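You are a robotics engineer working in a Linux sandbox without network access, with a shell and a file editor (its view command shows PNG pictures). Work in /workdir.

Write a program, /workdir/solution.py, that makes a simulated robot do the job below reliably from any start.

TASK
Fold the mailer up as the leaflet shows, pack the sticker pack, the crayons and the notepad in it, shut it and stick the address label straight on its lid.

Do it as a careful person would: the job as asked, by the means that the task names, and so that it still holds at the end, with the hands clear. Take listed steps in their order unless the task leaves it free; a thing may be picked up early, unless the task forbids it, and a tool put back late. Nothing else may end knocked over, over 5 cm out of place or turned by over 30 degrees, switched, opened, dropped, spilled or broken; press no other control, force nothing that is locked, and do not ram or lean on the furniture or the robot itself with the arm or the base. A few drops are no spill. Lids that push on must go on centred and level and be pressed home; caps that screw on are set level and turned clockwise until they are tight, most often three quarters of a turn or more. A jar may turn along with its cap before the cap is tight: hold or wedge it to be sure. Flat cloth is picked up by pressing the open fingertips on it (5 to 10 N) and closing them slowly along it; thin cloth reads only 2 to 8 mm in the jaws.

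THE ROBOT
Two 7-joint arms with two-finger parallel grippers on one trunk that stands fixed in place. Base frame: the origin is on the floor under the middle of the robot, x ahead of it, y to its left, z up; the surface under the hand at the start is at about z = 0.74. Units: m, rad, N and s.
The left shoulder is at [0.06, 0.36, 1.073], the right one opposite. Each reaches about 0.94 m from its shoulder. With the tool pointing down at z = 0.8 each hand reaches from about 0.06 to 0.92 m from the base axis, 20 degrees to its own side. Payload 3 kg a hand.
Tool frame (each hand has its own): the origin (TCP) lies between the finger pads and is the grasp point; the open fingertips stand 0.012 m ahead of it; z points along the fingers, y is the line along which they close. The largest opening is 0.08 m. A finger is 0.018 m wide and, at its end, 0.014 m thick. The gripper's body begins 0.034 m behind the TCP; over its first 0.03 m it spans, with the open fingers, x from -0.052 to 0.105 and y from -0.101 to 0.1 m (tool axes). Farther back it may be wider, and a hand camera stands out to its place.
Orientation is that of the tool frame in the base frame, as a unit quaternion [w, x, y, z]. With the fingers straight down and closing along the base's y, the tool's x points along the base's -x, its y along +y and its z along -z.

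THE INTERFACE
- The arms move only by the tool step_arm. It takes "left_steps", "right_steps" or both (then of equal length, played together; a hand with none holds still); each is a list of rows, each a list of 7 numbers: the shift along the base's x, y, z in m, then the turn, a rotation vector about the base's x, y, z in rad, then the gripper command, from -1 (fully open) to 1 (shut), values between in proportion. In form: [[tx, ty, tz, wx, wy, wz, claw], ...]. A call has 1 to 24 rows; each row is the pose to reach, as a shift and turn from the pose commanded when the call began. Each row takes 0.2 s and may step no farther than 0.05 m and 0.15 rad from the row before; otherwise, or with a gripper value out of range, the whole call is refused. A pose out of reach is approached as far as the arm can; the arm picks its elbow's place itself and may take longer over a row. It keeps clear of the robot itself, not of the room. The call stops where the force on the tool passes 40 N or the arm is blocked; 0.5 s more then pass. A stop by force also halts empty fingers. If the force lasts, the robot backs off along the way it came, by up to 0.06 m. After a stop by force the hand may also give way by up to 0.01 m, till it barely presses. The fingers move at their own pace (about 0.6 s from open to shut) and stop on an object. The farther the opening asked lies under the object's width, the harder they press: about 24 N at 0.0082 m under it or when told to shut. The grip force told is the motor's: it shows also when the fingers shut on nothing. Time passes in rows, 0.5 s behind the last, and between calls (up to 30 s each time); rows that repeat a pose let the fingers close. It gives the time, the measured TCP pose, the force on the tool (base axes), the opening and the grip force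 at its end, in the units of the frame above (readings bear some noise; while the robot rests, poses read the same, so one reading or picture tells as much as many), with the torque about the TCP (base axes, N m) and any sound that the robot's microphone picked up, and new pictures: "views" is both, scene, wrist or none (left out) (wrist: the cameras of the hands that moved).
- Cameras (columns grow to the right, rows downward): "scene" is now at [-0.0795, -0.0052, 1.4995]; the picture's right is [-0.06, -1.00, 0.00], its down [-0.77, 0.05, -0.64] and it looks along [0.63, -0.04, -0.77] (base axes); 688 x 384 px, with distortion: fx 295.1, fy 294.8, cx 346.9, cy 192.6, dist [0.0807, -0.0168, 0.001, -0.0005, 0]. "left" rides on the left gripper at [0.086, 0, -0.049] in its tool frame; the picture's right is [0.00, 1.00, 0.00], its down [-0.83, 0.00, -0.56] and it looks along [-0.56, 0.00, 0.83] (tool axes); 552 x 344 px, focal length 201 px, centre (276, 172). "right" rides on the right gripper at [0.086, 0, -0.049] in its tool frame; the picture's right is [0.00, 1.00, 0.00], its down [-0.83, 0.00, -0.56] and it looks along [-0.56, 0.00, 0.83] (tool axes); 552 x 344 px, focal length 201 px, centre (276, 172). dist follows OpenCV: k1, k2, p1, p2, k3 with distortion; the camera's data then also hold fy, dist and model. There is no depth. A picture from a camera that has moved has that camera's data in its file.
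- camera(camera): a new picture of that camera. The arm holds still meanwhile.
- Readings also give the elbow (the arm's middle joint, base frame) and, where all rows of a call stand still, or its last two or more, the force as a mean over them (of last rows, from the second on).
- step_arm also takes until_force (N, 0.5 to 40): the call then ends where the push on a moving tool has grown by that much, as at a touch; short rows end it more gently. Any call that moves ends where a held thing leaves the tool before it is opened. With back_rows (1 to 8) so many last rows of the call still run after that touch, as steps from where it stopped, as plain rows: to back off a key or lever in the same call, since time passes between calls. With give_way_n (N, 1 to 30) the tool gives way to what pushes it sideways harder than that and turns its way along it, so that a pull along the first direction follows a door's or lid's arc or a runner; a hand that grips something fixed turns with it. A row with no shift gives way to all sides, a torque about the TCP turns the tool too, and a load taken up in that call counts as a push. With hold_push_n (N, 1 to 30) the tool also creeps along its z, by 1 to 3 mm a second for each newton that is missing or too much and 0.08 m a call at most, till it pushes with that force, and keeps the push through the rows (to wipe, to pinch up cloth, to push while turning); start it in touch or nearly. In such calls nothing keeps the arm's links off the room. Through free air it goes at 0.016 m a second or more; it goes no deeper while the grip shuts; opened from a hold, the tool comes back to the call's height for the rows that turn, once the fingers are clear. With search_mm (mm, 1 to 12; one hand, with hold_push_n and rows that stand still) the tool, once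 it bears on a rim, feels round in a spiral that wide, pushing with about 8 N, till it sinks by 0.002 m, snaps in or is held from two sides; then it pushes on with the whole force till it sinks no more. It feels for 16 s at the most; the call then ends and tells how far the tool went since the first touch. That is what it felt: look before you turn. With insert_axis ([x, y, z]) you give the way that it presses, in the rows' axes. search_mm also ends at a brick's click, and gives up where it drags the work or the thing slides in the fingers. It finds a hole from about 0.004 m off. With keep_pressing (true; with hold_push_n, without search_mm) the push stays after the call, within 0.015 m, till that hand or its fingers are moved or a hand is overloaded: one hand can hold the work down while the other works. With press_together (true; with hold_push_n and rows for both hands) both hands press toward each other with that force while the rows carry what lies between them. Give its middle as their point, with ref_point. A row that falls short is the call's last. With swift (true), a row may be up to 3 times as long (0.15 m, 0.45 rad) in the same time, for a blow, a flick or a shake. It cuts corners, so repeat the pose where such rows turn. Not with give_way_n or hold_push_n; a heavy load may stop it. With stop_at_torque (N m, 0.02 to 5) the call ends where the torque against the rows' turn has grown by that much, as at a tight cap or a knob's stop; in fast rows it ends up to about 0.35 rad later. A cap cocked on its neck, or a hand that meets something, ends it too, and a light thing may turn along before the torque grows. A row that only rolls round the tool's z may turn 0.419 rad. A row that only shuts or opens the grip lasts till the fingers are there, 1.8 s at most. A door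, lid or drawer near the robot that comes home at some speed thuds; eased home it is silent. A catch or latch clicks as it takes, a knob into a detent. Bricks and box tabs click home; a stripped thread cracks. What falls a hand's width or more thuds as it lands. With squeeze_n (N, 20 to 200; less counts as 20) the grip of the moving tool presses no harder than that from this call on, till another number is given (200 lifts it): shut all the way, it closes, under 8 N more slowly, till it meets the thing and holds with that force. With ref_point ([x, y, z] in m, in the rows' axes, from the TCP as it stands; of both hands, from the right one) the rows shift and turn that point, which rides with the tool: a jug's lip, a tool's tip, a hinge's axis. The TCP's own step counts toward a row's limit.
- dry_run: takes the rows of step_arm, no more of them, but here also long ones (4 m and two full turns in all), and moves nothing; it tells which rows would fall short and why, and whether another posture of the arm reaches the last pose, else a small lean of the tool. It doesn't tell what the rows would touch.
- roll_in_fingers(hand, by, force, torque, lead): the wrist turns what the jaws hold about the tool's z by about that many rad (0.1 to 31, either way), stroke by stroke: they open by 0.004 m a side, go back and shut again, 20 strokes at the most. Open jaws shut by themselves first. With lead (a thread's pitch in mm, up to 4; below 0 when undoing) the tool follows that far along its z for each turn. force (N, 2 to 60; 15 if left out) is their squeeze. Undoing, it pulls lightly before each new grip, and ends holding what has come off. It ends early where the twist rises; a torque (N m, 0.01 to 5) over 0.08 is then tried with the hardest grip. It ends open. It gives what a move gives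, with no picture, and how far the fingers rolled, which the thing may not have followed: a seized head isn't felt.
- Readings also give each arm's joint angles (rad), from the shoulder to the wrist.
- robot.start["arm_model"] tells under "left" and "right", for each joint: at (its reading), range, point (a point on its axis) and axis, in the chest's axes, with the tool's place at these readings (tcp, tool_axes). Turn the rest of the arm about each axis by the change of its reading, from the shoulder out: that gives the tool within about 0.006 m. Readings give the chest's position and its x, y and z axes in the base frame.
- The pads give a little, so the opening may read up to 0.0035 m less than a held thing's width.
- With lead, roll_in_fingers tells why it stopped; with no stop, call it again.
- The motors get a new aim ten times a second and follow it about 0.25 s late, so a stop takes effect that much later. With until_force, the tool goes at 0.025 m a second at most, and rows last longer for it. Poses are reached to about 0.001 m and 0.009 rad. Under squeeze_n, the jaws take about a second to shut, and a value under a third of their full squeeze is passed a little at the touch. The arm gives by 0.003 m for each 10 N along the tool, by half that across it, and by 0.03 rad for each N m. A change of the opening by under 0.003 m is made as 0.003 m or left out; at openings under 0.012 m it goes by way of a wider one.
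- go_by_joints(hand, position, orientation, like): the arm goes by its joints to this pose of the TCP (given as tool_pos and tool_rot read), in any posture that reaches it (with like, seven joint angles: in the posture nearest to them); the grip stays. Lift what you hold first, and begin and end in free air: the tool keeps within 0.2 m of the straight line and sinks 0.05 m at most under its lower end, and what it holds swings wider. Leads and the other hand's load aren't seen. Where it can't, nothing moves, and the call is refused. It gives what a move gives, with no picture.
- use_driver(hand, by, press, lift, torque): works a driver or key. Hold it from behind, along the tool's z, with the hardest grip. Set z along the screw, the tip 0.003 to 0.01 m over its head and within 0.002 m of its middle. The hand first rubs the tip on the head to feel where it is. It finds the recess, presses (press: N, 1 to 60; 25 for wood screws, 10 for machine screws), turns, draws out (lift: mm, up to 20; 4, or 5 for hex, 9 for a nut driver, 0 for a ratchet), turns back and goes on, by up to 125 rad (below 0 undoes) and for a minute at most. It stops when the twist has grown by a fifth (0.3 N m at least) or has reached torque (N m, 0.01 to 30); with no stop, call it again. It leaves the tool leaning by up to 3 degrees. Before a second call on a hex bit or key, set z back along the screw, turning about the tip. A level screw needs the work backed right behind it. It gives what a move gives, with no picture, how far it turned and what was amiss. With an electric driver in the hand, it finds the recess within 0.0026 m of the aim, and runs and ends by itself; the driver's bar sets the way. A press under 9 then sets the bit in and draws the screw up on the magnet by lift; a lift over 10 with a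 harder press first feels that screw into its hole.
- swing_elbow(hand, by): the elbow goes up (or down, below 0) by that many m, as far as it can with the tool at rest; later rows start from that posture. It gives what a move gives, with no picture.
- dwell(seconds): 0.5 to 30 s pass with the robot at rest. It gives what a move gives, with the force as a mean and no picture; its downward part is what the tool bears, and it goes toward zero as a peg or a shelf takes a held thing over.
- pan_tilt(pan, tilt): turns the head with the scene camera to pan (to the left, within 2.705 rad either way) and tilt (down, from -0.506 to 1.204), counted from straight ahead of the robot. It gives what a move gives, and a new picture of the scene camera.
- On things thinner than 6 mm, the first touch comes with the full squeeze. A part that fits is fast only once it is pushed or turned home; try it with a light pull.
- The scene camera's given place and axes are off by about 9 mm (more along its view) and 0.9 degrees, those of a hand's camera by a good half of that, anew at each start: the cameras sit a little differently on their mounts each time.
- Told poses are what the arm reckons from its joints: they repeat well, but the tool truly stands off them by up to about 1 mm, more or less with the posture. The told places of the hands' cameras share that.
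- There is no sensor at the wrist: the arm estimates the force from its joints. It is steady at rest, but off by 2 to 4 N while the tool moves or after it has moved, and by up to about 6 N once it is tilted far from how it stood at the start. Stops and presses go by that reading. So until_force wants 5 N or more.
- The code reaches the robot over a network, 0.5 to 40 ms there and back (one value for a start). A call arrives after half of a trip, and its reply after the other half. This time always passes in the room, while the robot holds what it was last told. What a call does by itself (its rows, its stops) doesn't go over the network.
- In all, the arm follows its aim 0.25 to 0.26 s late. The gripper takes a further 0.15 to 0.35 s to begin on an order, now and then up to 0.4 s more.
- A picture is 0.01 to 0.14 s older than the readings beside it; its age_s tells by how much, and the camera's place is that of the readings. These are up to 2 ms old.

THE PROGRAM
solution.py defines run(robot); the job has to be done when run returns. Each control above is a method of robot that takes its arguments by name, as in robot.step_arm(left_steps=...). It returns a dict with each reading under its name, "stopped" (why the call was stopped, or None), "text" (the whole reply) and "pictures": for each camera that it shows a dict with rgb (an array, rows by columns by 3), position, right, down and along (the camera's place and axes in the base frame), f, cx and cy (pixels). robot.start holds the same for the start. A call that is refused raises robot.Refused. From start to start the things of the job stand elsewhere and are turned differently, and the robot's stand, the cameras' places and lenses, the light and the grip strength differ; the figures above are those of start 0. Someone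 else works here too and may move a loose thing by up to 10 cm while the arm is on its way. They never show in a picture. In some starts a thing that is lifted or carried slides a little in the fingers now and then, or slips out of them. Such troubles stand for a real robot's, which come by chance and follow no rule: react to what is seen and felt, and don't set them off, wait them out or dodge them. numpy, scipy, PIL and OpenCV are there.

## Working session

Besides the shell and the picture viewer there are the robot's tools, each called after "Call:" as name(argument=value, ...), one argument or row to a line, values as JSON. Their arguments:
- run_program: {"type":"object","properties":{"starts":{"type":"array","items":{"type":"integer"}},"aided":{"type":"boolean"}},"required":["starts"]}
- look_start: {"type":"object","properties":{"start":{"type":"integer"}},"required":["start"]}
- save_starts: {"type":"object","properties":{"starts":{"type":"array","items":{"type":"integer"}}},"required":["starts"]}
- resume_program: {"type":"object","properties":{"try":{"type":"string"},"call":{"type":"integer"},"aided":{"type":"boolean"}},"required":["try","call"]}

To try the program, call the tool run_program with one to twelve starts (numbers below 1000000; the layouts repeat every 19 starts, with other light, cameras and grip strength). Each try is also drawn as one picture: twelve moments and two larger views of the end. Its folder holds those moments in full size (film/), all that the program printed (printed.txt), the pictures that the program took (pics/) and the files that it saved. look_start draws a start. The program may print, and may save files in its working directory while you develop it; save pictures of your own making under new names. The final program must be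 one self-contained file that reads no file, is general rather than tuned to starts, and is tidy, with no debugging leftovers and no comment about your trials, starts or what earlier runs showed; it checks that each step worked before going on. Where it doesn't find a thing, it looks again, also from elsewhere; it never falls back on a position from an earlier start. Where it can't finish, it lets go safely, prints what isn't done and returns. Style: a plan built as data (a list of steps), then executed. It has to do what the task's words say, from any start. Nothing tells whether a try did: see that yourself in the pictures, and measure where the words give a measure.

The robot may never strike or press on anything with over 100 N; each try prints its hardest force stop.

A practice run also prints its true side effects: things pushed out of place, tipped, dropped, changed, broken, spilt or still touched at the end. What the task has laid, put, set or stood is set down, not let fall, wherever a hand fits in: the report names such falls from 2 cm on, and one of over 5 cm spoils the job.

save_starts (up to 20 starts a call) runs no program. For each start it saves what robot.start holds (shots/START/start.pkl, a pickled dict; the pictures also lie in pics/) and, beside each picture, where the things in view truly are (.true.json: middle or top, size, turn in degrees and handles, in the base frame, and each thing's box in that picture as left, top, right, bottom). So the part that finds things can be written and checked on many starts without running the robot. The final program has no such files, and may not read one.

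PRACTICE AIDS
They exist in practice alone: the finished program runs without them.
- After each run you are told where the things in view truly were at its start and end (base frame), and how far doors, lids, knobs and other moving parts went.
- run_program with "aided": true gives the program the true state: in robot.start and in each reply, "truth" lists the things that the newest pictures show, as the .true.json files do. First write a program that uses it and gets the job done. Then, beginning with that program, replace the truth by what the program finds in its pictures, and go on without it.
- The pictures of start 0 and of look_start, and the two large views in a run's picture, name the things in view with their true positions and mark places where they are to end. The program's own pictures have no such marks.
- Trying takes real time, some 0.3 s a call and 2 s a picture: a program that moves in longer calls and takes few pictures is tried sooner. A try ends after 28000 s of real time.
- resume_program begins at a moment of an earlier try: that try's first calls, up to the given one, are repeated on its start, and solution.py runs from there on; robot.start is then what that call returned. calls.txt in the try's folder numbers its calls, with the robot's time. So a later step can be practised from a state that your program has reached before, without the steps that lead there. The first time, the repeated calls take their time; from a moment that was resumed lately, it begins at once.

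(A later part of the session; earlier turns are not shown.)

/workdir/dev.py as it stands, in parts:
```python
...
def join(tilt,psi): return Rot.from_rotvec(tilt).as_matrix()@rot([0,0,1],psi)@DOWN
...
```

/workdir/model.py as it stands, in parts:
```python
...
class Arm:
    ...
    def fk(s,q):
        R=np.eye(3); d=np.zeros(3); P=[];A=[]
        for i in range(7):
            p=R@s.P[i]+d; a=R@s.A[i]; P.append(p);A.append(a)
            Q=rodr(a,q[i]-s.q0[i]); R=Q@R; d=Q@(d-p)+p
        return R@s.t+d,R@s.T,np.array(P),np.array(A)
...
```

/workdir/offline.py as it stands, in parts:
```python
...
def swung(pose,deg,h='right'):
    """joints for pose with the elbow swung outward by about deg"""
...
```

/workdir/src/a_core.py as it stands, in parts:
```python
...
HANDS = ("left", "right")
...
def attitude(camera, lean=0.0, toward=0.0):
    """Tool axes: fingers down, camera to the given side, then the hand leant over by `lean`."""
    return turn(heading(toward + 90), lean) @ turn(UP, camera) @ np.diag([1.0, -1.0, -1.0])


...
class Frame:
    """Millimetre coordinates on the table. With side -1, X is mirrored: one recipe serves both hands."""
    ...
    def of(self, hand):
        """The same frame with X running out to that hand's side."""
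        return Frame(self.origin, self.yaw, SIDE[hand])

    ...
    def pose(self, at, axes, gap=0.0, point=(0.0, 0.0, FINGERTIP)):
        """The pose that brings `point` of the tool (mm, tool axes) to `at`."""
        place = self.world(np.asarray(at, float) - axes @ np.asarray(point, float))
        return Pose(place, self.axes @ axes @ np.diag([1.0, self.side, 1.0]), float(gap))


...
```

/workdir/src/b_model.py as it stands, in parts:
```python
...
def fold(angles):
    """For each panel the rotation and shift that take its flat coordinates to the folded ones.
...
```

View /workdir/tmp/a.png

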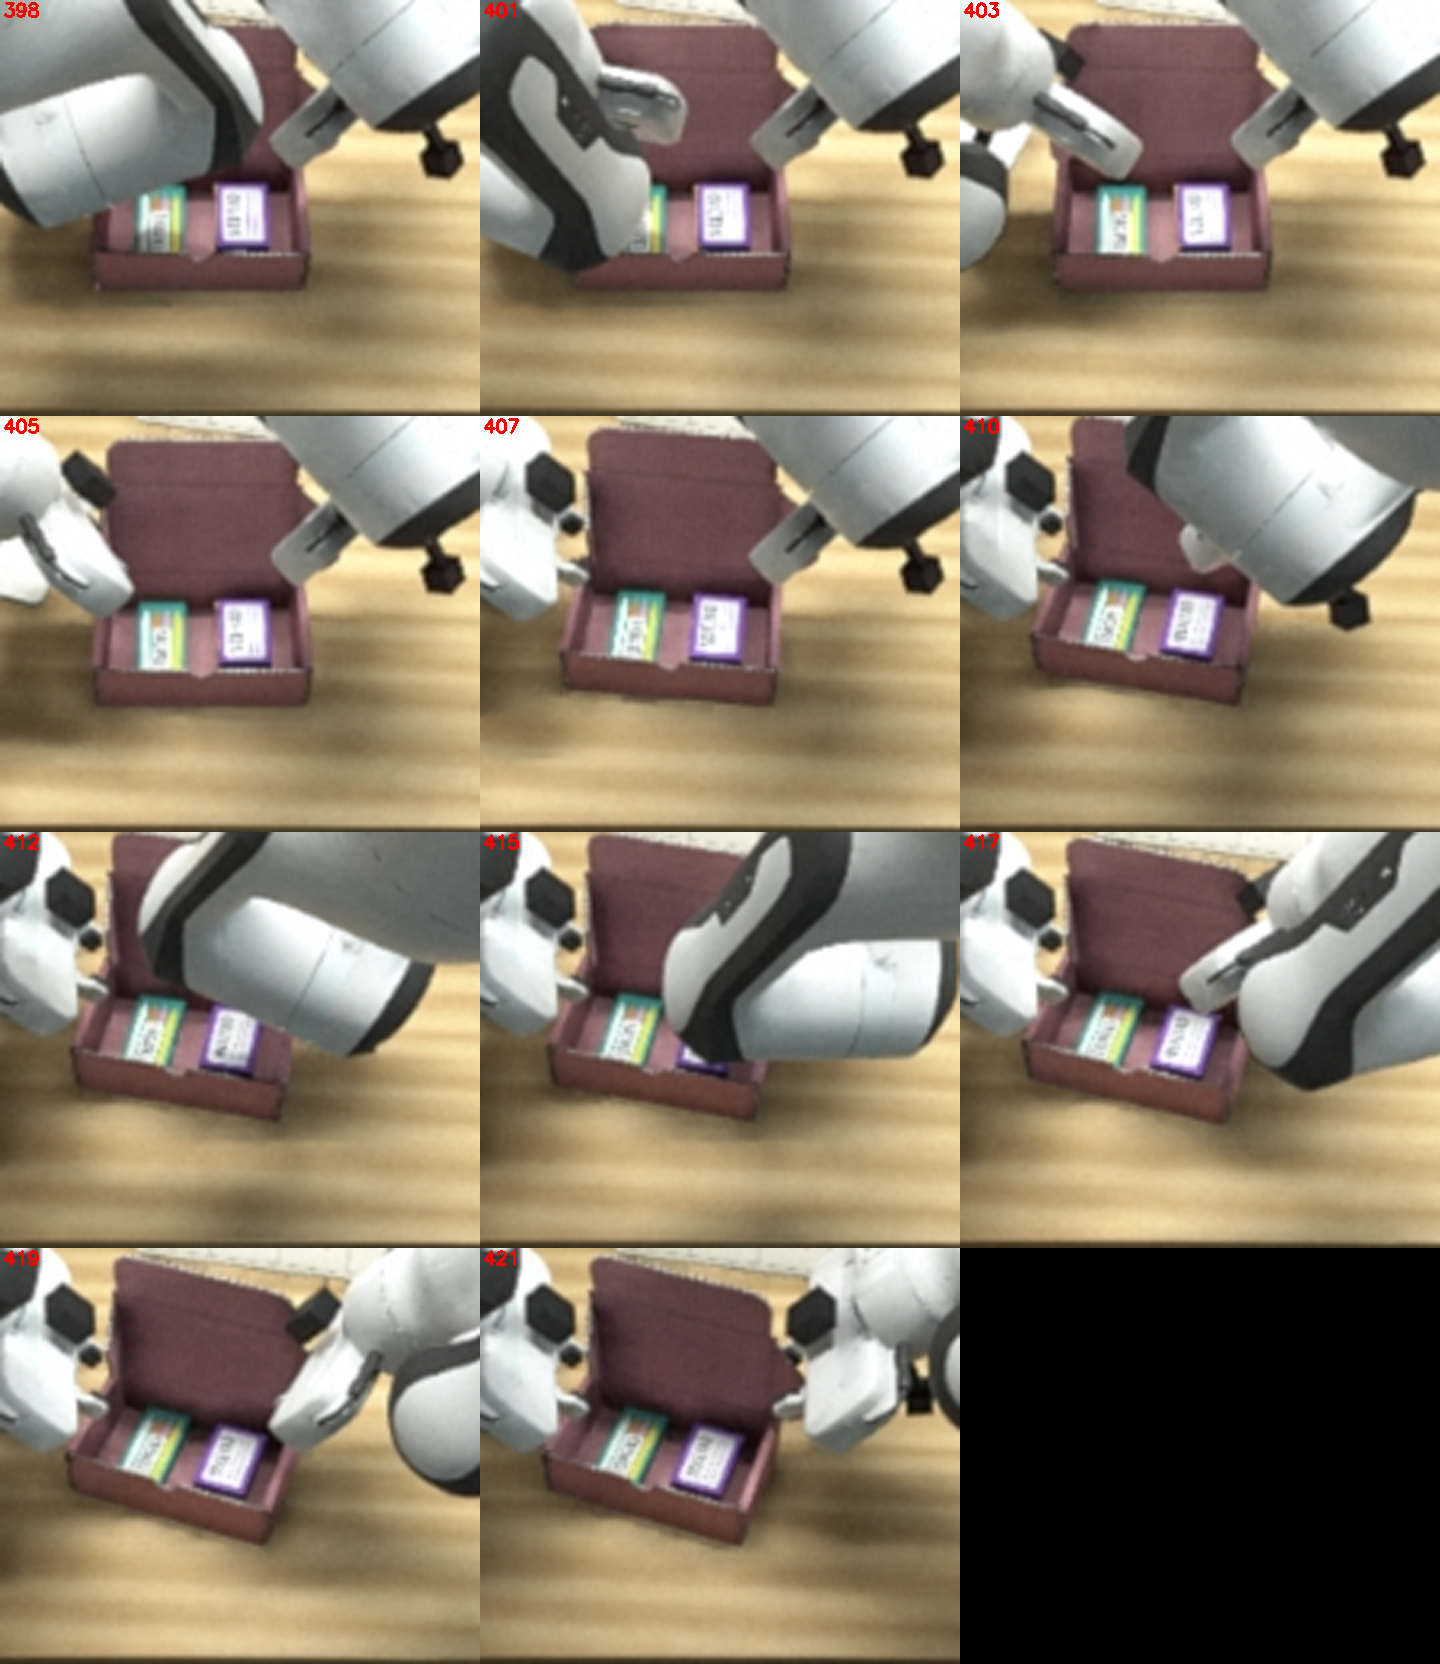

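```bash
cd /workdir && cat > tmp/w1.py <<'PY'
DRY=1
exec(open('offline.py').read())
print(np.round(model.Arm('left').lim,2).T)
for hand in HANDS:
  for x,y in ((.47,0),(.47,-.05),(.52,0),(.55,-.03)):
    M=Frame((x,y,.74),-90).of(hand)
    print(hand,x,y)
    for tw in (0,45,92):
        A,b=fold({'back wall':90,'lid':2,'right lid wing':tw})['right lid wing']; at=A@np.array([126,168,1.5])+b
        p=M.pose(at,attitude(-tw,58,-tw),0)
        o=[]
        for sw in (-10,0,15,30,45,60):
            q,e=swung(p,sw,hand); a=model.Arm(hand); err=np.linalg.norm(a.fk(q)[0]-p.place); m=np.minimum(q-a.lim[:,0],a.lim[:,1]-q)
            o.append(f'{sw}:{np.round(q,1)[[0,3,4,5,6]]} ey{abs(e[1]):.2f} m{np.degrees(m.min()):.0f}'+(' ERR' if err>.002 else ''))
        print('  ',tw,' | '.join(o[1:5]))
PY
python3 tmp/w1.py; grep -A1 '^39[57]\|^399\|^40[0289]\|^41[13]' runs/057_start0/full.txt | grep ' q'
```

```text
[[-2.86 -1.73 -2.86  0.1  -2.86 -0.58 -3.65]
 [ 2.86  1.73  2.86  3.04  2.86  3.12  2.08]]
left 0.47 0
   0 0:[ 0.2  2.3  1.5  1.  -2.6] ey0.32 m41 | 15:[-0.4  2.3  1.3  0.8 -2.6] ey0.39 m40 | 30:[-0.8  2.4  1.1  0.6 -2.5] ey0.46 m39 | 45:[-1.   2.4  0.7  0.4 -2.2] ey0.53 m36
   45 0:[ 2.3  2.8  0.  -0.6 -1.2] ey0.54 m0 ERR | 15:[ 2.3  2.8  0.  -0.6 -1.2] ey0.54 m0 ERR | 30:[ 2.3  2.8  0.  -0.6 -1.2] ey0.54 m0 ERR | 45:[ 2.2  2.8  0.2 -0.6 -1.4] ey0.56 m0 ERR
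   92 0:[-1.3  2.6  0.7 -0.5  0.7] ey0.07 m2 | 15:[-1.3  2.6  0.7 -0.5  0.7] ey0.07 m2 | 30:[-1.3  2.6  0.7 -0.5  0.7] ey0.07 m2 | 45:[-1.3  2.6  0.7 -0.5  0.7] ey0.07 m2
left 0.47 -0.05
   0 0:[ 0.3  2.3  1.6  0.9 -2.6] ey0.30 m43 | 15:[-0.3  2.3  1.4  0.7 -2.6] ey0.37 m43 | 30:[-0.6  2.3  1.2  0.5 -2.5] ey0.43 m42 | 45:[-0.8  2.4  0.9  0.3 -2.3] ey0.50 m39
   45 0:[-0.6  2.7  0.1 -0.6 -1.1] ey0.47 m0 ERR | 15:[-0.6  2.7  0.1 -0.6 -1.1] ey0.47 m0 ERR | 30:[-0.7  2.7  0.  -0.6 -1. ] ey0.47 m0 ERR | 45:[-0.6  2.7  0.1 -0.6 -1. ] ey0.46 m0 ERR
   92 0:[-1.3  2.4  1.  -0.5  0.4] ey0.07 m6 | 15:[-1.3  2.4  1.  -0.5  0.4] ey0.07 m6 | 30:[-1.3  2.4  1.  -0.5  0.4] ey0.07 m6 | 45:[-1.3  2.4  1.  -0.5  0.4] ey0.07 m6
left 0.52 0
   0 0:[ 0.2  2.2  1.4  1.  -2.5] ey0.32 m50 | 15:[-0.3  2.2  1.2  0.8 -2.5] ey0.39 m49 | 30:[-0.7  2.2  1.   0.6 -2.4] ey0.46 m47 | 45:[-0.9  2.3  0.6  0.4 -2.1] ey0.52 m45
   45 0:[ 2.4  2.6 -0.2 -0.6 -0.9] ey0.51 m0 ERR | 15:[ 2.4  2.6 -0.2 -0.6 -0.9] ey0.51 m0 ERR | 30:[ 2.4  2.6 -0.2 -0.6 -0.9] ey0.51 m0 ERR | 45:[ 2.3  2.6  0.1 -0.6 -1.3] ey0.53 m0 ERR
   92 0:[-1.5  2.5  0.6 -0.6  0.6] ey0.07 m0 | 15:[-1.5  2.5  0.6 -0.6  0.6] ey0.07 m0 | 30:[-1.5  2.5  0.6 -0.6  0.6] ey0.07 m0 | 45:[-1.5  2.5  0.6 -0.6  0.6] ey0.07 m0
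left 0.55 -0.03
   0 0:[ 0.2  2.   1.4  1.  -2.5] ey0.31 m57 | 15:[-0.2  2.1  1.2  0.8 -2.4] ey0.37 m56 | 30:[-0.5  2.1  1.   0.6 -2.3] ey0.43 m54 | 45:[-0.7  2.1  0.6  0.4 -2.1] ey0.49 m46
   45 0:[ 0.5  2.3  2.6  0.6 -2.8] ey0.27 m16 | 15:[-0.1  2.2  2.7  0.5 -3.1] ey0.35 m11 | 30:[-0.4  2.2  2.8  0.4 -3.4] ey0.39 m6 | 45:[-0.4  2.2  2.8  0.4 -3.4] ey0.39 m6
   92 0:[-1.6  2.3  0.8 -0.5  0.4] ey0.07 m3 | 15:[-1.6  2.3  0.8 -0.5  0.4] ey0.07 m3 | 30:[-1.6  2.3  0.8 -0.5  0.4] ey0.07 m3 | 45:[-1.6  2.3  0.8 -0.5  0.4] ey0.07 m3
right 0.47 0
   0 0:[ 0.2  2.3  1.5  1.  -2.6] ey0.32 m41 | 15:[-0.4  2.3  1.3  0.8 -2.6] ey0.39 m40 | 30:[-0.8  2.4  1.1  0.6 -2.5] ey0.46 m39 | 45:[-1.   2.4  0.7  0.4 -2.2] ey0.53 m36
   45 0:[ 2.2  2.8  0.  -0.6 -1.2] ey0.54 m0 ERR | 15:[ 2.2  2.8  0.  -0.6 -1.2] ey0.54 m0 ERR | 30:[ 2.2  2.8  0.  -0.6 -1.2] ey0.54 m0 ERR | 45:[ 2.3  2.8  0.1 -0.6 -1.3] ey0.53 m0 ERR
   92 0:[-1.3  2.6  0.7 -0.5  0.7] ey0.07 m2 | 15:[-1.3  2.6  0.7 -0.5  0.7] ey0.07 m2 | 30:[-1.3  2.6  0.7 -0.5  0.7] ey0.07 m2 | 45:[-1.3  2.6  0.7 -0.5  0.7] ey0.07 m2
right 0.47 -0.05
   0 0:[ 0.1  2.3  1.4  1.  -2.6] ey0.34 m39 | 15:[-0.5  2.4  1.2  0.8 -2.6] ey0.42 m39 | 30:[-0.9  2.4  1.   0.6 -2.4] ey0.49 m37 | 45:[-1.1  2.4  0.6  0.4 -2.2] ey0.55 m34
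   45 0:[ 2.1  2.8 -0.2 -0.6 -1.1] ey0.57 m0 ERR | 15:[ 2.1  2.8 -0.2 -0.6 -1.1] ey0.57 m0 ERR | 30:[ 2.1  2.8 -0.2 -0.6 -1.1] ey0.57 m0 ERR | 45:[ 2.1  2.8 -0.2 -0.6 -1.1] ey0.57 m0 ERR
   92 0:[-1.1  2.8 -0.1 -0.6  1.6] ey0.05 m0 ERR | 15:[-1.1  2.8 -0.1 -0.6  1.6] ey0.05 m0 ERR | 30:[-1.1  2.8 -0.1 -0.6  1.6] ey0.05 m0 ERR | 45:[-1.1  2.8 -0.1 -0.6  1.6] ey0.05 m0 ERR
right 0.52 0
   0 0:[ 0.2  2.2  1.4  1.  -2.5] ey0.32 m50 | 15:[-0.3  2.2  1.2  0.8 -2.5] ey0.39 m49 | 30:[-0.7  2.2  1.   0.6 -2.4] ey0.46 m47 | 45:[-0.9  2.3  0.6  0.4 -2.1] ey0.52 m45
   45 0:[ 2.3  2.6  0.  -0.6 -1.2] ey0.53 m0 ERR | 15:[ 2.3  2.6  0.  -0.6 -1.2] ey0.53 m0 ERR | 30:[ 2.3  2.6  0.  -0.6 -1.2] ey0.53 m0 ERR | 45:[ 2.3  2.6  0.1 -0.6 -1.3] ey0.54 m0 ERR
   92 0:[-1.5  2.5  0.6 -0.6  0.6] ey0.07 m0 | 15:[-1.5  2.5  0.6 -0.6  0.6] ey0.07 m0 | 30:[-1.5  2.5  0.6 -0.6  0.6] ey0.07 m0 | 45:[-1.5  2.5  0.6 -0.6  0.6] ey0.07 m0
right 0.55 -0.03
   0 0:[ 0.1  2.1  1.3  1.1 -2.5] ey0.33 m55 | 15:[-0.3  2.1  1.1  0.9 -2.4] ey0.40 m54 | 30:[-0.7  2.1  0.9  0.7 -2.3] ey0.47 m52 | 45:[-0.9  2.2  0.5  0.5 -2.1] ey0.53 m46
   45 0:[ 0.4  2.4  2.4  0.6 -2.8] ey0.30 m24 | 15:[-0.3  2.3  2.5  0.5 -3.1] ey0.38 m21 | 30:[-0.7  2.3  2.6  0.3 -3.4] ey0.45 m14 | 45:[-0.7  2.3  2.6  0.3 -3.4] ey0.45 m13
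   92 0:[-1.4  2.5  0.1 -0.6  1.2] ey0.05 m0 | 15:[-1.4  2.5  0.1 -0.6  1.2] ey0.05 m0 | 30:[-1.4  2.5  0.1 -0.6  1.2] ey0.05 m0 | 45:[-1.4  2.5  0.1 -0.6  1.2] ey0.05 m0
      q [ 1.4  0.3 -0.6  2.5  1.5  0.  -1.1] [ 1.4  0.3 -0.8  2.4  1.5  0.3 -1.6]
      q [ 1.6  0.4 -0.8  2.5  1.2 -0.  -0.6] [ 1.4  0.3 -0.8  2.4  1.5  0.3 -1.6]
      q [ 1.4  0.3 -0.7  2.6  0.3 -0.1  0.2] [ 1.4  0.3 -0.8  2.4  1.5  0.3 -1.6]
      q [ 1.4  0.3 -0.8  2.6  0.3 -0.1  0.2] [ 1.4  0.3 -0.8  2.4  1.5  0.3 -1.6]
      q [ 0.3  0.2  0.2  2.6 -0.3 -0.2  0.1] [ 1.4  0.3 -0.8  2.4  1.5  0.3 -1.6]
      q [-0.9  0.6  1.3  2.6  0.4  0.1 -1.6] [ 1.4  0.3 -0.8  2.4  1.5  0.3 -1.6]
      q [-0.9  0.6  1.3  2.6  0.4  0.1 -1.6] [ 1.5  0.3 -0.7  2.4  1.5  0.1 -1.1]
      q [-0.9  0.6  1.3  2.6  0.4  0.1 -1.6] [ 1.6  0.4 -0.9  2.5  1.3  0.  -0.6]
      q [-0.9  0.6  1.3  2.6  0.4  0.1 -1.6] [ 1.4  0.3 -0.7  2.6  0.7 -0.1 -0.2]
```

```bash
cd /workdir && wc -l src/*.py && cat src/a_core.py
```

```text
  253 src/a_core.py
   92 src/b_model.py
  299 src/c_eyes.py
  290 src/d_bench.py
  417 src/e_job.py
   84 src/f_plan.py
 1435 total
"""Fold a mailer from its flat blank, pack it, shut it and label it."""
from collections import namedtuple
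from functools import partial

import cv2
import numpy as np
from scipy.ndimage import distance_transform_edt, map_coordinates
from scipy.optimize import least_squares
from scipy.spatial.transform import Rotation

HANDS = ("left", "right")
OTHER = {"left": "right", "right": "left"}
SIDE = {"left": -1, "right": 1}
UP = np.array([0.0, 0.0, 1.0])
TABLE = 0.74                # m above the floor
FINGERTIP = 12.0            # mm ahead of the TCP
WIDEST = 80.0               # mm between the open pads
GIVE = 0.3                  # mm that an arm yields for each newton
TOUCH = 1.7                 # mm a row at which fingers come down on something hard
TWIST_FROM = {"left": -250.0, "right": -110.0}   # where each wrist's full turn begins, degrees
ELBOW_ROOM = {"left": 0.44, "right": 0.5}        # m that an elbow may stand out to its side
ELBOW_SWING = 15.0          # degrees that an elbow may swing in toward the other arm

Pose = namedtuple("Pose", "place axes gap")


class Trouble(Exception):
    """A step did not come out as it should."""


# ---------------------------------------------------------------- geometry

def turn(axis, degrees):
    return cv2.Rodrigues(np.asarray(axis, float) / np.linalg.norm(axis) * np.radians(degrees))[0]


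def heading(degrees):
    return np.array([np.cos(np.radians(degrees)), np.sin(np.radians(degrees)), 0.0])


def span(start, end, step):
    return np.linspace(start, end, int(np.ceil(abs(end - start) / step)) + 1)


def wrap(degrees, period=360.0):
    return (degrees + period / 2) % period - period / 2


def angle_between(axes_a, axes_b):
    return np.linalg.norm(Rotation.from_matrix(axes_b @ axes_a.T).as_rotvec())


def attitude(camera, lean=0.0, toward=0.0):
    """Tool axes: fingers down, camera to the given side, then the hand leant over by `lean`."""
    return turn(heading(toward + 90), lean) @ turn(UP, camera) @ np.diag([1.0, -1.0, -1.0])


def tilt_and_twist(hand, axes):
    """Splits tool axes into a lean and a twist that lies in this wrist's range."""
    normal = np.cross(-UP, axes[:, 2])
    size = np.linalg.norm(normal)
    tilt = normal / size * np.arctan2(size, -axes[2, 2]) if size > 1e-9 else np.zeros(3)
    camera = Rotation.from_rotvec(-tilt).apply(axes[:, 0])
    twist = np.degrees(np.arctan2(camera[1], camera[0])) - 180
    return tilt, (twist - TWIST_FROM[hand]) % 360 + TWIST_FROM[hand]


def between(hand, start, end, share):
    """The pose that share of the way from start to end, never through the wrist's dead angle."""
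    (tilt_a, twist_a), (tilt_b, twist_b) = (tilt_and_twist(hand, p.axes) for p in (start, end))
    tilt = Rotation.from_rotvec(tilt_a + (tilt_b - tilt_a) * share).as_matrix()
    return Pose(start.place + (end.place - start.place) * share,
                tilt @ attitude(180 + twist_a + (twist_b - twist_a) * share),
                start.gap + (end.gap - start.gap) * share)


class Frame:
    """Millimetre coordinates on the table. With side -1, X is mirrored: one recipe serves both hands."""

    def __init__(self, origin, yaw, side=1):
        self.origin, self.yaw, self.side = np.array(origin, float), float(yaw), side
        self.axes = turn(UP, yaw) @ np.diag([side, 1.0, 1.0])

    def of(self, hand):
        """The same frame with X running out to that hand's side."""
        return Frame(self.origin, self.yaw, SIDE[hand])

    def moved(self, dx, dy, degrees=0.0):
        """The frame shifted by so many mm along the base's x and y, and turned."""
        return Frame(self.origin + (dx / 1000, dy / 1000, 0), self.yaw + degrees, self.side)

    def world(self, point):
        return self.origin + np.asarray(point, float) @ self.axes.T / 1000

    def local(self, point):
        return (np.asarray(point, float) - self.origin) @ self.axes * 1000

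    def pose(self, at, axes, gap=0.0, point=(0.0, 0.0, FINGERTIP)):
        """The pose that brings `point` of the tool (mm, tool axes) to `at`."""
        place = self.world(np.asarray(at, float) - axes @ np.asarray(point, float))
        return Pose(place, self.axes @ axes @ np.diag([1.0, self.side, 1.0]), float(gap))


def shifted(pose, millimetres):
    return pose._replace(place=pose.place + np.asarray(millimetres) / 1000)


def raised(pose, millimetres):
    return shifted(pose, UP * millimetres)


def drawn_back(pose, millimetres):
    return shifted(pose, -pose.axes[:, 2] * millimetres)


def opened(pose, gap):
    return pose._replace(gap=float(gap))


def leading_corner(axes, direction, gap=0.0):
    """The point of the fingertips (tool axes) that lies farthest in a direction."""
    along = np.asarray(direction, float) @ axes
    soft = np.clip(along[:2] / 0.25, -1, 1)
    return np.array([9.0 * soft[0], (14.0 + gap / 2) * soft[1], FINGERTIP])


# ---------------------------------------------------------------- arms

class Chain:
    """An arm's joints, for watching its posture."""

    def __init__(self, hand, model, chest):
        self.side = SIDE[hand]
        self.at, self.range, self.axes = (np.array(model[key]) for key in ("at", "range", "axis"))
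        self.points = np.array([*model["point"], model["tcp"]]) + chest
        self.tool = Rotation.from_matrix(np.transpose(model["tool_axes"])).as_matrix()

    def links(self, joints):
        """A point on each joint's axis and the TCP, the joints' axes, and the tool's axes."""
        points, axes, tool = self.points.copy(), self.axes.copy(), self.tool
        for k, change in enumerate(joints - self.at):
            rotation = turn(axes[k], np.degrees(change))
            points[k:], axes[k:] = (points[k:] - points[k]) @ rotation.T + points[k], axes[k:] @ rotation.T
            tool = rotation @ tool
        return points, axes, tool

    def swing(self, joints):
        """How many degrees the elbow stands outward of its highest place."""
        shoulder, elbow, wrist = self.links(joints)[0][[1, 3, 5]]
        outward = np.cross(wrist - shoulder, UP)
        upward = np.cross(outward, wrist - shoulder) / np.linalg.norm(wrist - shoulder)
        return np.degrees(np.arctan2(self.side * (elbow - shoulder) @ outward, (elbow - shoulder) @ upward))


class Arms:
    """Moves the hands through lists of poses and keeps the latest readings."""

    def __init__(self, robot):
        self.robot, self.reply = robot, robot.start
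        self.aim = {hand: self.measured(hand) for hand in HANDS}
        self.clicks = 0
        self.chains = {hand: Chain(hand, robot.start["arm_model"][hand], robot.start["chest position"])
                       for hand in HANDS}

    def measured(self, hand):
        axes = Rotation.from_quat(np.roll(self.reply[hand + "_tool_rot"], -1)).as_matrix()
        return Pose(np.array(self.reply[hand + "_tool_pos"]), axes, min(self.opening(hand), WIDEST))

    def opening(self, hand):
        return max(0.0, 1000 * self.reply[hand + "_opening"])

    def force(self, hand):
        return np.array(self.reply[hand + "_wrist_force"])

    def tip(self, hand):
        pose = self.measured(hand)
        return pose.place + pose.axes[:, 2] * FINGERTIP / 1000

    def wound_up(self, hand):
        """Whether the upper arm or the forearm is rolled far from its rest."""
        return np.abs(np.array(self.reply[hand + "_joint angles"])[[2, 4]]).max() > 0.35

    def take_measured(self, hand):
        self.aim[hand] = opened(self.measured(hand), self.aim[hand].gap)

    def _rows(self, routes, pace, swing):
        rows = {hand: [self.aim[hand]] for hand in routes}
        for leg in range(max(map(len, routes.values()))):
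            ends = {hand: (rows[hand][-1], route[min(leg, len(route) - 1)]) for hand, route in routes.items()}
            count = 1
            for hand, (start, end) in ends.items():
                samples = [between(hand, start, end, share).axes for share in np.linspace(0, 1, 9)]
                angle = 8 * max(angle_between(a, b) for a, b in zip(samples, samples[1:]))
                length = 1000 * np.linalg.norm(end.place - start.place)
                count = max(count, int(np.ceil(max(length / pace, angle / swing) - 1e-6)))
            for hand, (start, end) in ends.items():
                rows[hand] += [between(hand, start, end, (k + 1) / count) for k in range(count)]
        return {hand: poses[1:] for hand, poses in rows.items()}

    def move(self, routes, pace=40.0, swing=0.13, rest=0, may_stop=False, **options):
        """Plays each hand's list of poses, at most `pace` mm a row. Tells whether it ran to the end."""
        rows = self._rows(routes, pace, swing)
        rows = {hand: poses + poses[-1:] * rest for hand, poses in rows.items()}
        while any(rows.values()):
            count = min(self._rows_in_call(hand, poses) for hand, poses in rows.items())
            part = {hand: poses[:count] for hand, poses in rows.items()}
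            rows = {hand: poses[count:] for hand, poses in rows.items()}
            steps = {hand + "_steps": [self._step(hand, pose) for pose in poses] for hand, poses in part.items()}
            self.reply = self.robot.step_arm(**steps, **options)
            self.clicks += self.reply["text"].partition("heard:")[2].partition("\n")[0].count("click")
            self.aim.update({hand: poses[-1] for hand, poses in part.items()})
            short = any(np.linalg.norm(self.measured(hand).place - self.aim[hand].place) > 0.02 for hand in part)
            if self.reply["stopped"] or short:
                for hand in HANDS:
                    self.take_measured(hand)
                if may_stop:
                    return False
                raise Trouble("a move was stopped: " + (self.reply["stopped"] or "it fell short"))
            for hand in part:
                strayed = self.chains[hand].swing(np.array(self.reply[hand + "_joint angles"])) < -ELBOW_SWING
                if strayed or abs(self.reply[hand + "_elbow"][1]) > ELBOW_ROOM[hand]:
                    self.reply = self.robot.swing_elbow(hand=hand, by=0.1)
        return True

    def _rows_in_call(self, hand, poses):
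        """An elbow wanders as the hand turns, so a call ends once the hand has turned some way."""
        turned = [angle_between(self.aim[hand].axes, pose.axes) for pose in poses[:24]]
        return next((k for k, angle in enumerate(turned) if angle > max(0.45, turned[0])), len(turned))

    def _step(self, hand, pose):
        aim = self.aim[hand]
        rotation = Rotation.from_matrix(pose.axes @ aim.axes.T).as_rotvec()
        return [float(v) for v in (*(pose.place - aim.place), *rotation, np.clip(1 - 2 * pose.gap / WIDEST, -1, 1))]

    def go(self, hand, *poses, **options):
        return self.move({hand: list(poses)}, **options)

    def grip(self, hand, gap, **options):
        """Opens or shuts the fingers where they stand and gives the opening that they reach."""
        self.go(hand, opened(self.aim[hand], gap), rest=2, **options)
        return self.opening(hand)

    def take_posture(self, hand, joints, pose=None):
        """Goes by the joints to a pose, by default the present one, in the posture nearest to `joints`."""
        aim = self.aim[hand] = opened(pose or self.aim[hand], self.aim[hand].gap)
        orientation = np.roll(Rotation.from_matrix(aim.axes).as_quat(), 1)
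        self.reply = self.robot.go_by_joints(hand=hand, position=aim.place.tolist(),
                                             orientation=orientation.tolist(), like=list(joints))

    def wait(self, seconds):
        while seconds > 0:
            self.reply = self.robot.dwell(seconds=float(np.clip(seconds, 0.5, 30)))
            seconds -= 30
```

```bash
cd /workdir && cat src/b_model.py && cat src/f_plan.py
```

```text
# ---------------------------------------------------------------- the blank

CARD = 3.0
SPRUNG, LATCHED = (56, 48, 62), (90, 84, 96)     # a rolled side's three bends without and with its tabs in
Rim = namedtuple("Rim", "numbers points outward")


class Panel:
    """A convex piece of the blank. It hangs on its parent by a crease through `pivot` and points `outward`."""

    def __init__(self, parent, pivot, outward, outline):
        self.parent, self.pivot, self.outward = parent, np.array(pivot, float), outward
        self.outline = cv2.convexHull(np.float32(outline))[:, 0].astype(float)
        self.sides = np.roll(self.outline, -1, axis=0) - self.outline
        normals = self.sides[:, ::-1] * (1, -1) / np.linalg.norm(self.sides, axis=1, keepdims=True)
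        self.bounds = normals, (normals * self.outline).sum(1)


def _flap(parent, pivot, outward, half_outline):
    """A flap that is symmetric about its middle; the outline is given as (along the crease, outward)."""
    across, out = heading(outward - 90)[:2], heading(outward)[:2]
    return Panel(parent, pivot, outward, [pivot + s * a * across + b * out for a, b in half_outline for s in (1, -1)])


def _blank():
    """The panels in the blank's frame: X to the right, Y toward the lid, origin in the middle of the base."""
    panels = {
        "base": _flap(None, (0, 59.0), -90, [(98.3, 0), (98.3, 118)]),
        "front wall": _flap("base", (0, -59.0), -90, [(94.8, 0), (94.8, 58)]),
        "back wall": _flap("base", (0, 59.0), 90, [(94.8, 0), (94.8, 58.1)]),
        "lid": _flap("back wall", (0, 117.1), 90, [(88, 0), (88, 114.6)]),
        "tuck flap": _flap("lid", (0, 231.7), 90, [(83, 0), (83, 33), (77.5, 43.5), (70, 49), (61, 51.3)]),
    }
    ear = np.array([(94.8, 61.7), (146, 61.7), (150, 66), (150, 99), (125.5, 112.7), (94.8, 115)])
    wing = np.array([(87, 117.5), (94, 119), (105.5, 126), (117.5, 137.5), (128.5, 153), (136, 167.5), (136, 207.5), (87, 225)])
    for hand, s in SIDE.items():
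        out = 90 - 90 * s
        panels.update({
            hand + " front ear": Panel("front wall", (94.8 * s, -88), out, ear * (s, -1)),
            hand + " back ear": Panel("back wall", (94.8 * s, 88), out, ear * (s, 1)),
            hand + " lid wing": Panel("lid", (87.0 * s, 170), out, wing * (s, 1)),
            hand + " outer wall": _flap("base", (98.3 * s, 0), out, [(60, 0), (60, 58.1)]),
            hand + " wall top": _flap(hand + " outer wall", (156.4 * s, 0), out, [(56, 0), (56, 6.7)]),
            hand + " inner wall": _flap(hand + " wall top", (163.1 * s, 0), out, [(56, 0), (53.2, 55.6)]),
        })
    return panels


def _rim():
    """Points every few mm along the sides of all panels."""
    rows = [(number, corner + side * (k + 0.5) / count, normal)
            for number, panel in enumerate(PANELS.values())
            for corner, side, normal in zip(panel.outline, panel.sides, panel.bounds[0])
            for count in [int(np.linalg.norm(side) / 7)] for k in range(count)]
    return Rim(*map(np.array, zip(*rows)))


PANELS = _blank()
RIM = _rim()
SPOTS = RIM.numbers[::4], np.column_stack([RIM.points - 5 * RIM.outward, np.full(len(RIM.points), CARD / 2)])[::4]


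def lineage(name):
    """A panel and all those that it hangs on."""
    return [name] + lineage(PANELS[name].parent) if name else []


def side_bends(hand, state):
    return {f"{hand} {name}": angle for name, angle in zip(("outer wall", "wall top", "inner wall"), state)}


def possible_bends(name):
    """The ways in which a crease may stand; the three creases of a side go together."""
    if "outer wall" in name:
        return [side_bends(name.split()[0], state) for state in ((0, 0, 0), (20, 0, 0), (40, 0, 0), SPRUNG, LATCHED)]
    return [{name: float(angle)} for angle in span(0, 36 if name == "base" else 102, 6)]


def fold(angles):
    """For each panel the rotation and shift that take its flat coordinates to the folded ones.

    The base's own angle is how far the mailer has rocked back over its rear crease.
    """
    placed = {}
    for name, panel in PANELS.items():
        pivot = np.array([*panel.pivot, CARD / 2])
        own = turn(heading(panel.outward - 90), angles.get(name, 0.0))
        axes, shift = placed.get(panel.parent, (np.eye(3), np.zeros(3)))
        placed[name] = (axes @ own, shift + axes @ (pivot - own @ pivot))
    return placed

    # -- troubles

    def back_off(self):
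        """Takes the hands clear of everything, with whatever they still carry, and looks at the mailer afresh."""
        arms = self.arms
        for hand in [hand for hand in self.loads if hand == "left" and arms.opening(hand) < ITEMS[self.loads[hand][0]].size[0] - 6]:
            del self.loads[hand]
        for hand in self.free_hands():
            if arms.tip(hand)[2] < TABLE + 0.19:
                if hand not in self.loads and arms.aim[hand].gap < 30:
                    arms.grip(hand, 30, may_stop=True)
                arms.go(hand, drawn_back(arms.aim[hand], 90), pace=20, may_stop=True)
        if self.holder:
            self.let_go()
        self.park()
        if self.room:
            self.locate(*self.unsure)

    def put_down(self):
        """Sets what the hands carry back where they took it."""
        for hand, (_, pose) in self.loads.items():
            self.arms.go(hand, raised(pose, 80), raised(pose, 1), pace=20, may_stop=True)
            self.arms.grip(hand, pose.gap + 24)
            self.arms.go(hand, drawn_back(self.arms.aim[hand], 80))


# ---------------------------------------------------------------- the plan

Step = namedtuple("Step", "what action check")
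TRIES = 3


def call(method, *arguments):
    return lambda job: method(job, *arguments)


PLAN = [
    Step("find the things on the table", Job.survey, None),
    Step("lift the lid off the table", Job.start_back_wall, call(Job.require, {"back wall": 14})),
    Step("fold up the front wall", Job.raise_front_wall, call(Job.require, {"front wall": 66})),
    Step("fold up the back wall", Job.raise_back_wall, call(Job.require, {"back wall": 74})),
    *[Step(f"fold in the {hand} ears", call(Job.fold_ears, hand), call(Job.require, {hand + " back ear": 66, hand + " front ear": 66}))
      for hand in ("right", "left")],
    *[Step(f"roll the {hand} side over the ears", call(Job.fold_side, hand), call(Job.require, {hand + " outer wall": 78}))
      for hand in ("left", "right")],
    Step("stand the box clear of the tray", Job.make_room_to_pack, Job.locate),
    *[Step(f"pack the {name}", call(Job.pack, name, x, floor), call(Job.require_packed, name))
      for name, x, floor in (("sticker pack", 40, CARD), ("crayons", -40, CARD), ("notepad", 40, CARD + 17))],
    Step("stand the box clear for shutting", Job.make_room_to_shut, None),
    Step("tuck the lid's wings in", Job.tuck_wings, call(Job.require, {"lid": 28, "left lid wing": 60, "right lid wing": 60})),
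    Step("shut the lid", Job.shut_lid, call(Job.require, {"lid": 84})),
    Step("stick the label on the lid", Job.stick_label, None),
    Step("press the label down", Job.smooth_label, Job.require_label),
]


def execute(job, plan):
    """Runs the steps in order, each with its check, and gives those that are left undone."""
    for number, step in enumerate(plan):
        for job.attempt in range(TRIES):
            try:
                if job.attempt:
                    job.back_off()
                step.action(job)
                if step.check:
                    step.check(job)
                break
            except (Trouble, job.robot.Refused) as trouble:
                print(f"{step.what}: {trouble}")
        else:
            return plan[number:]
    return []


def run(robot):
    job = Job(robot)
    undone = execute(job, PLAN)
    for ending in (job.back_off, job.put_down) if undone else ():
        try:
            ending()
        except (Trouble, robot.Refused) as trouble:
            print(f"letting go: {trouble}")
    print("Not done: " + "; ".join(step.what for step in undone) if undone else "The mailer is packed, shut and labelled.")
```

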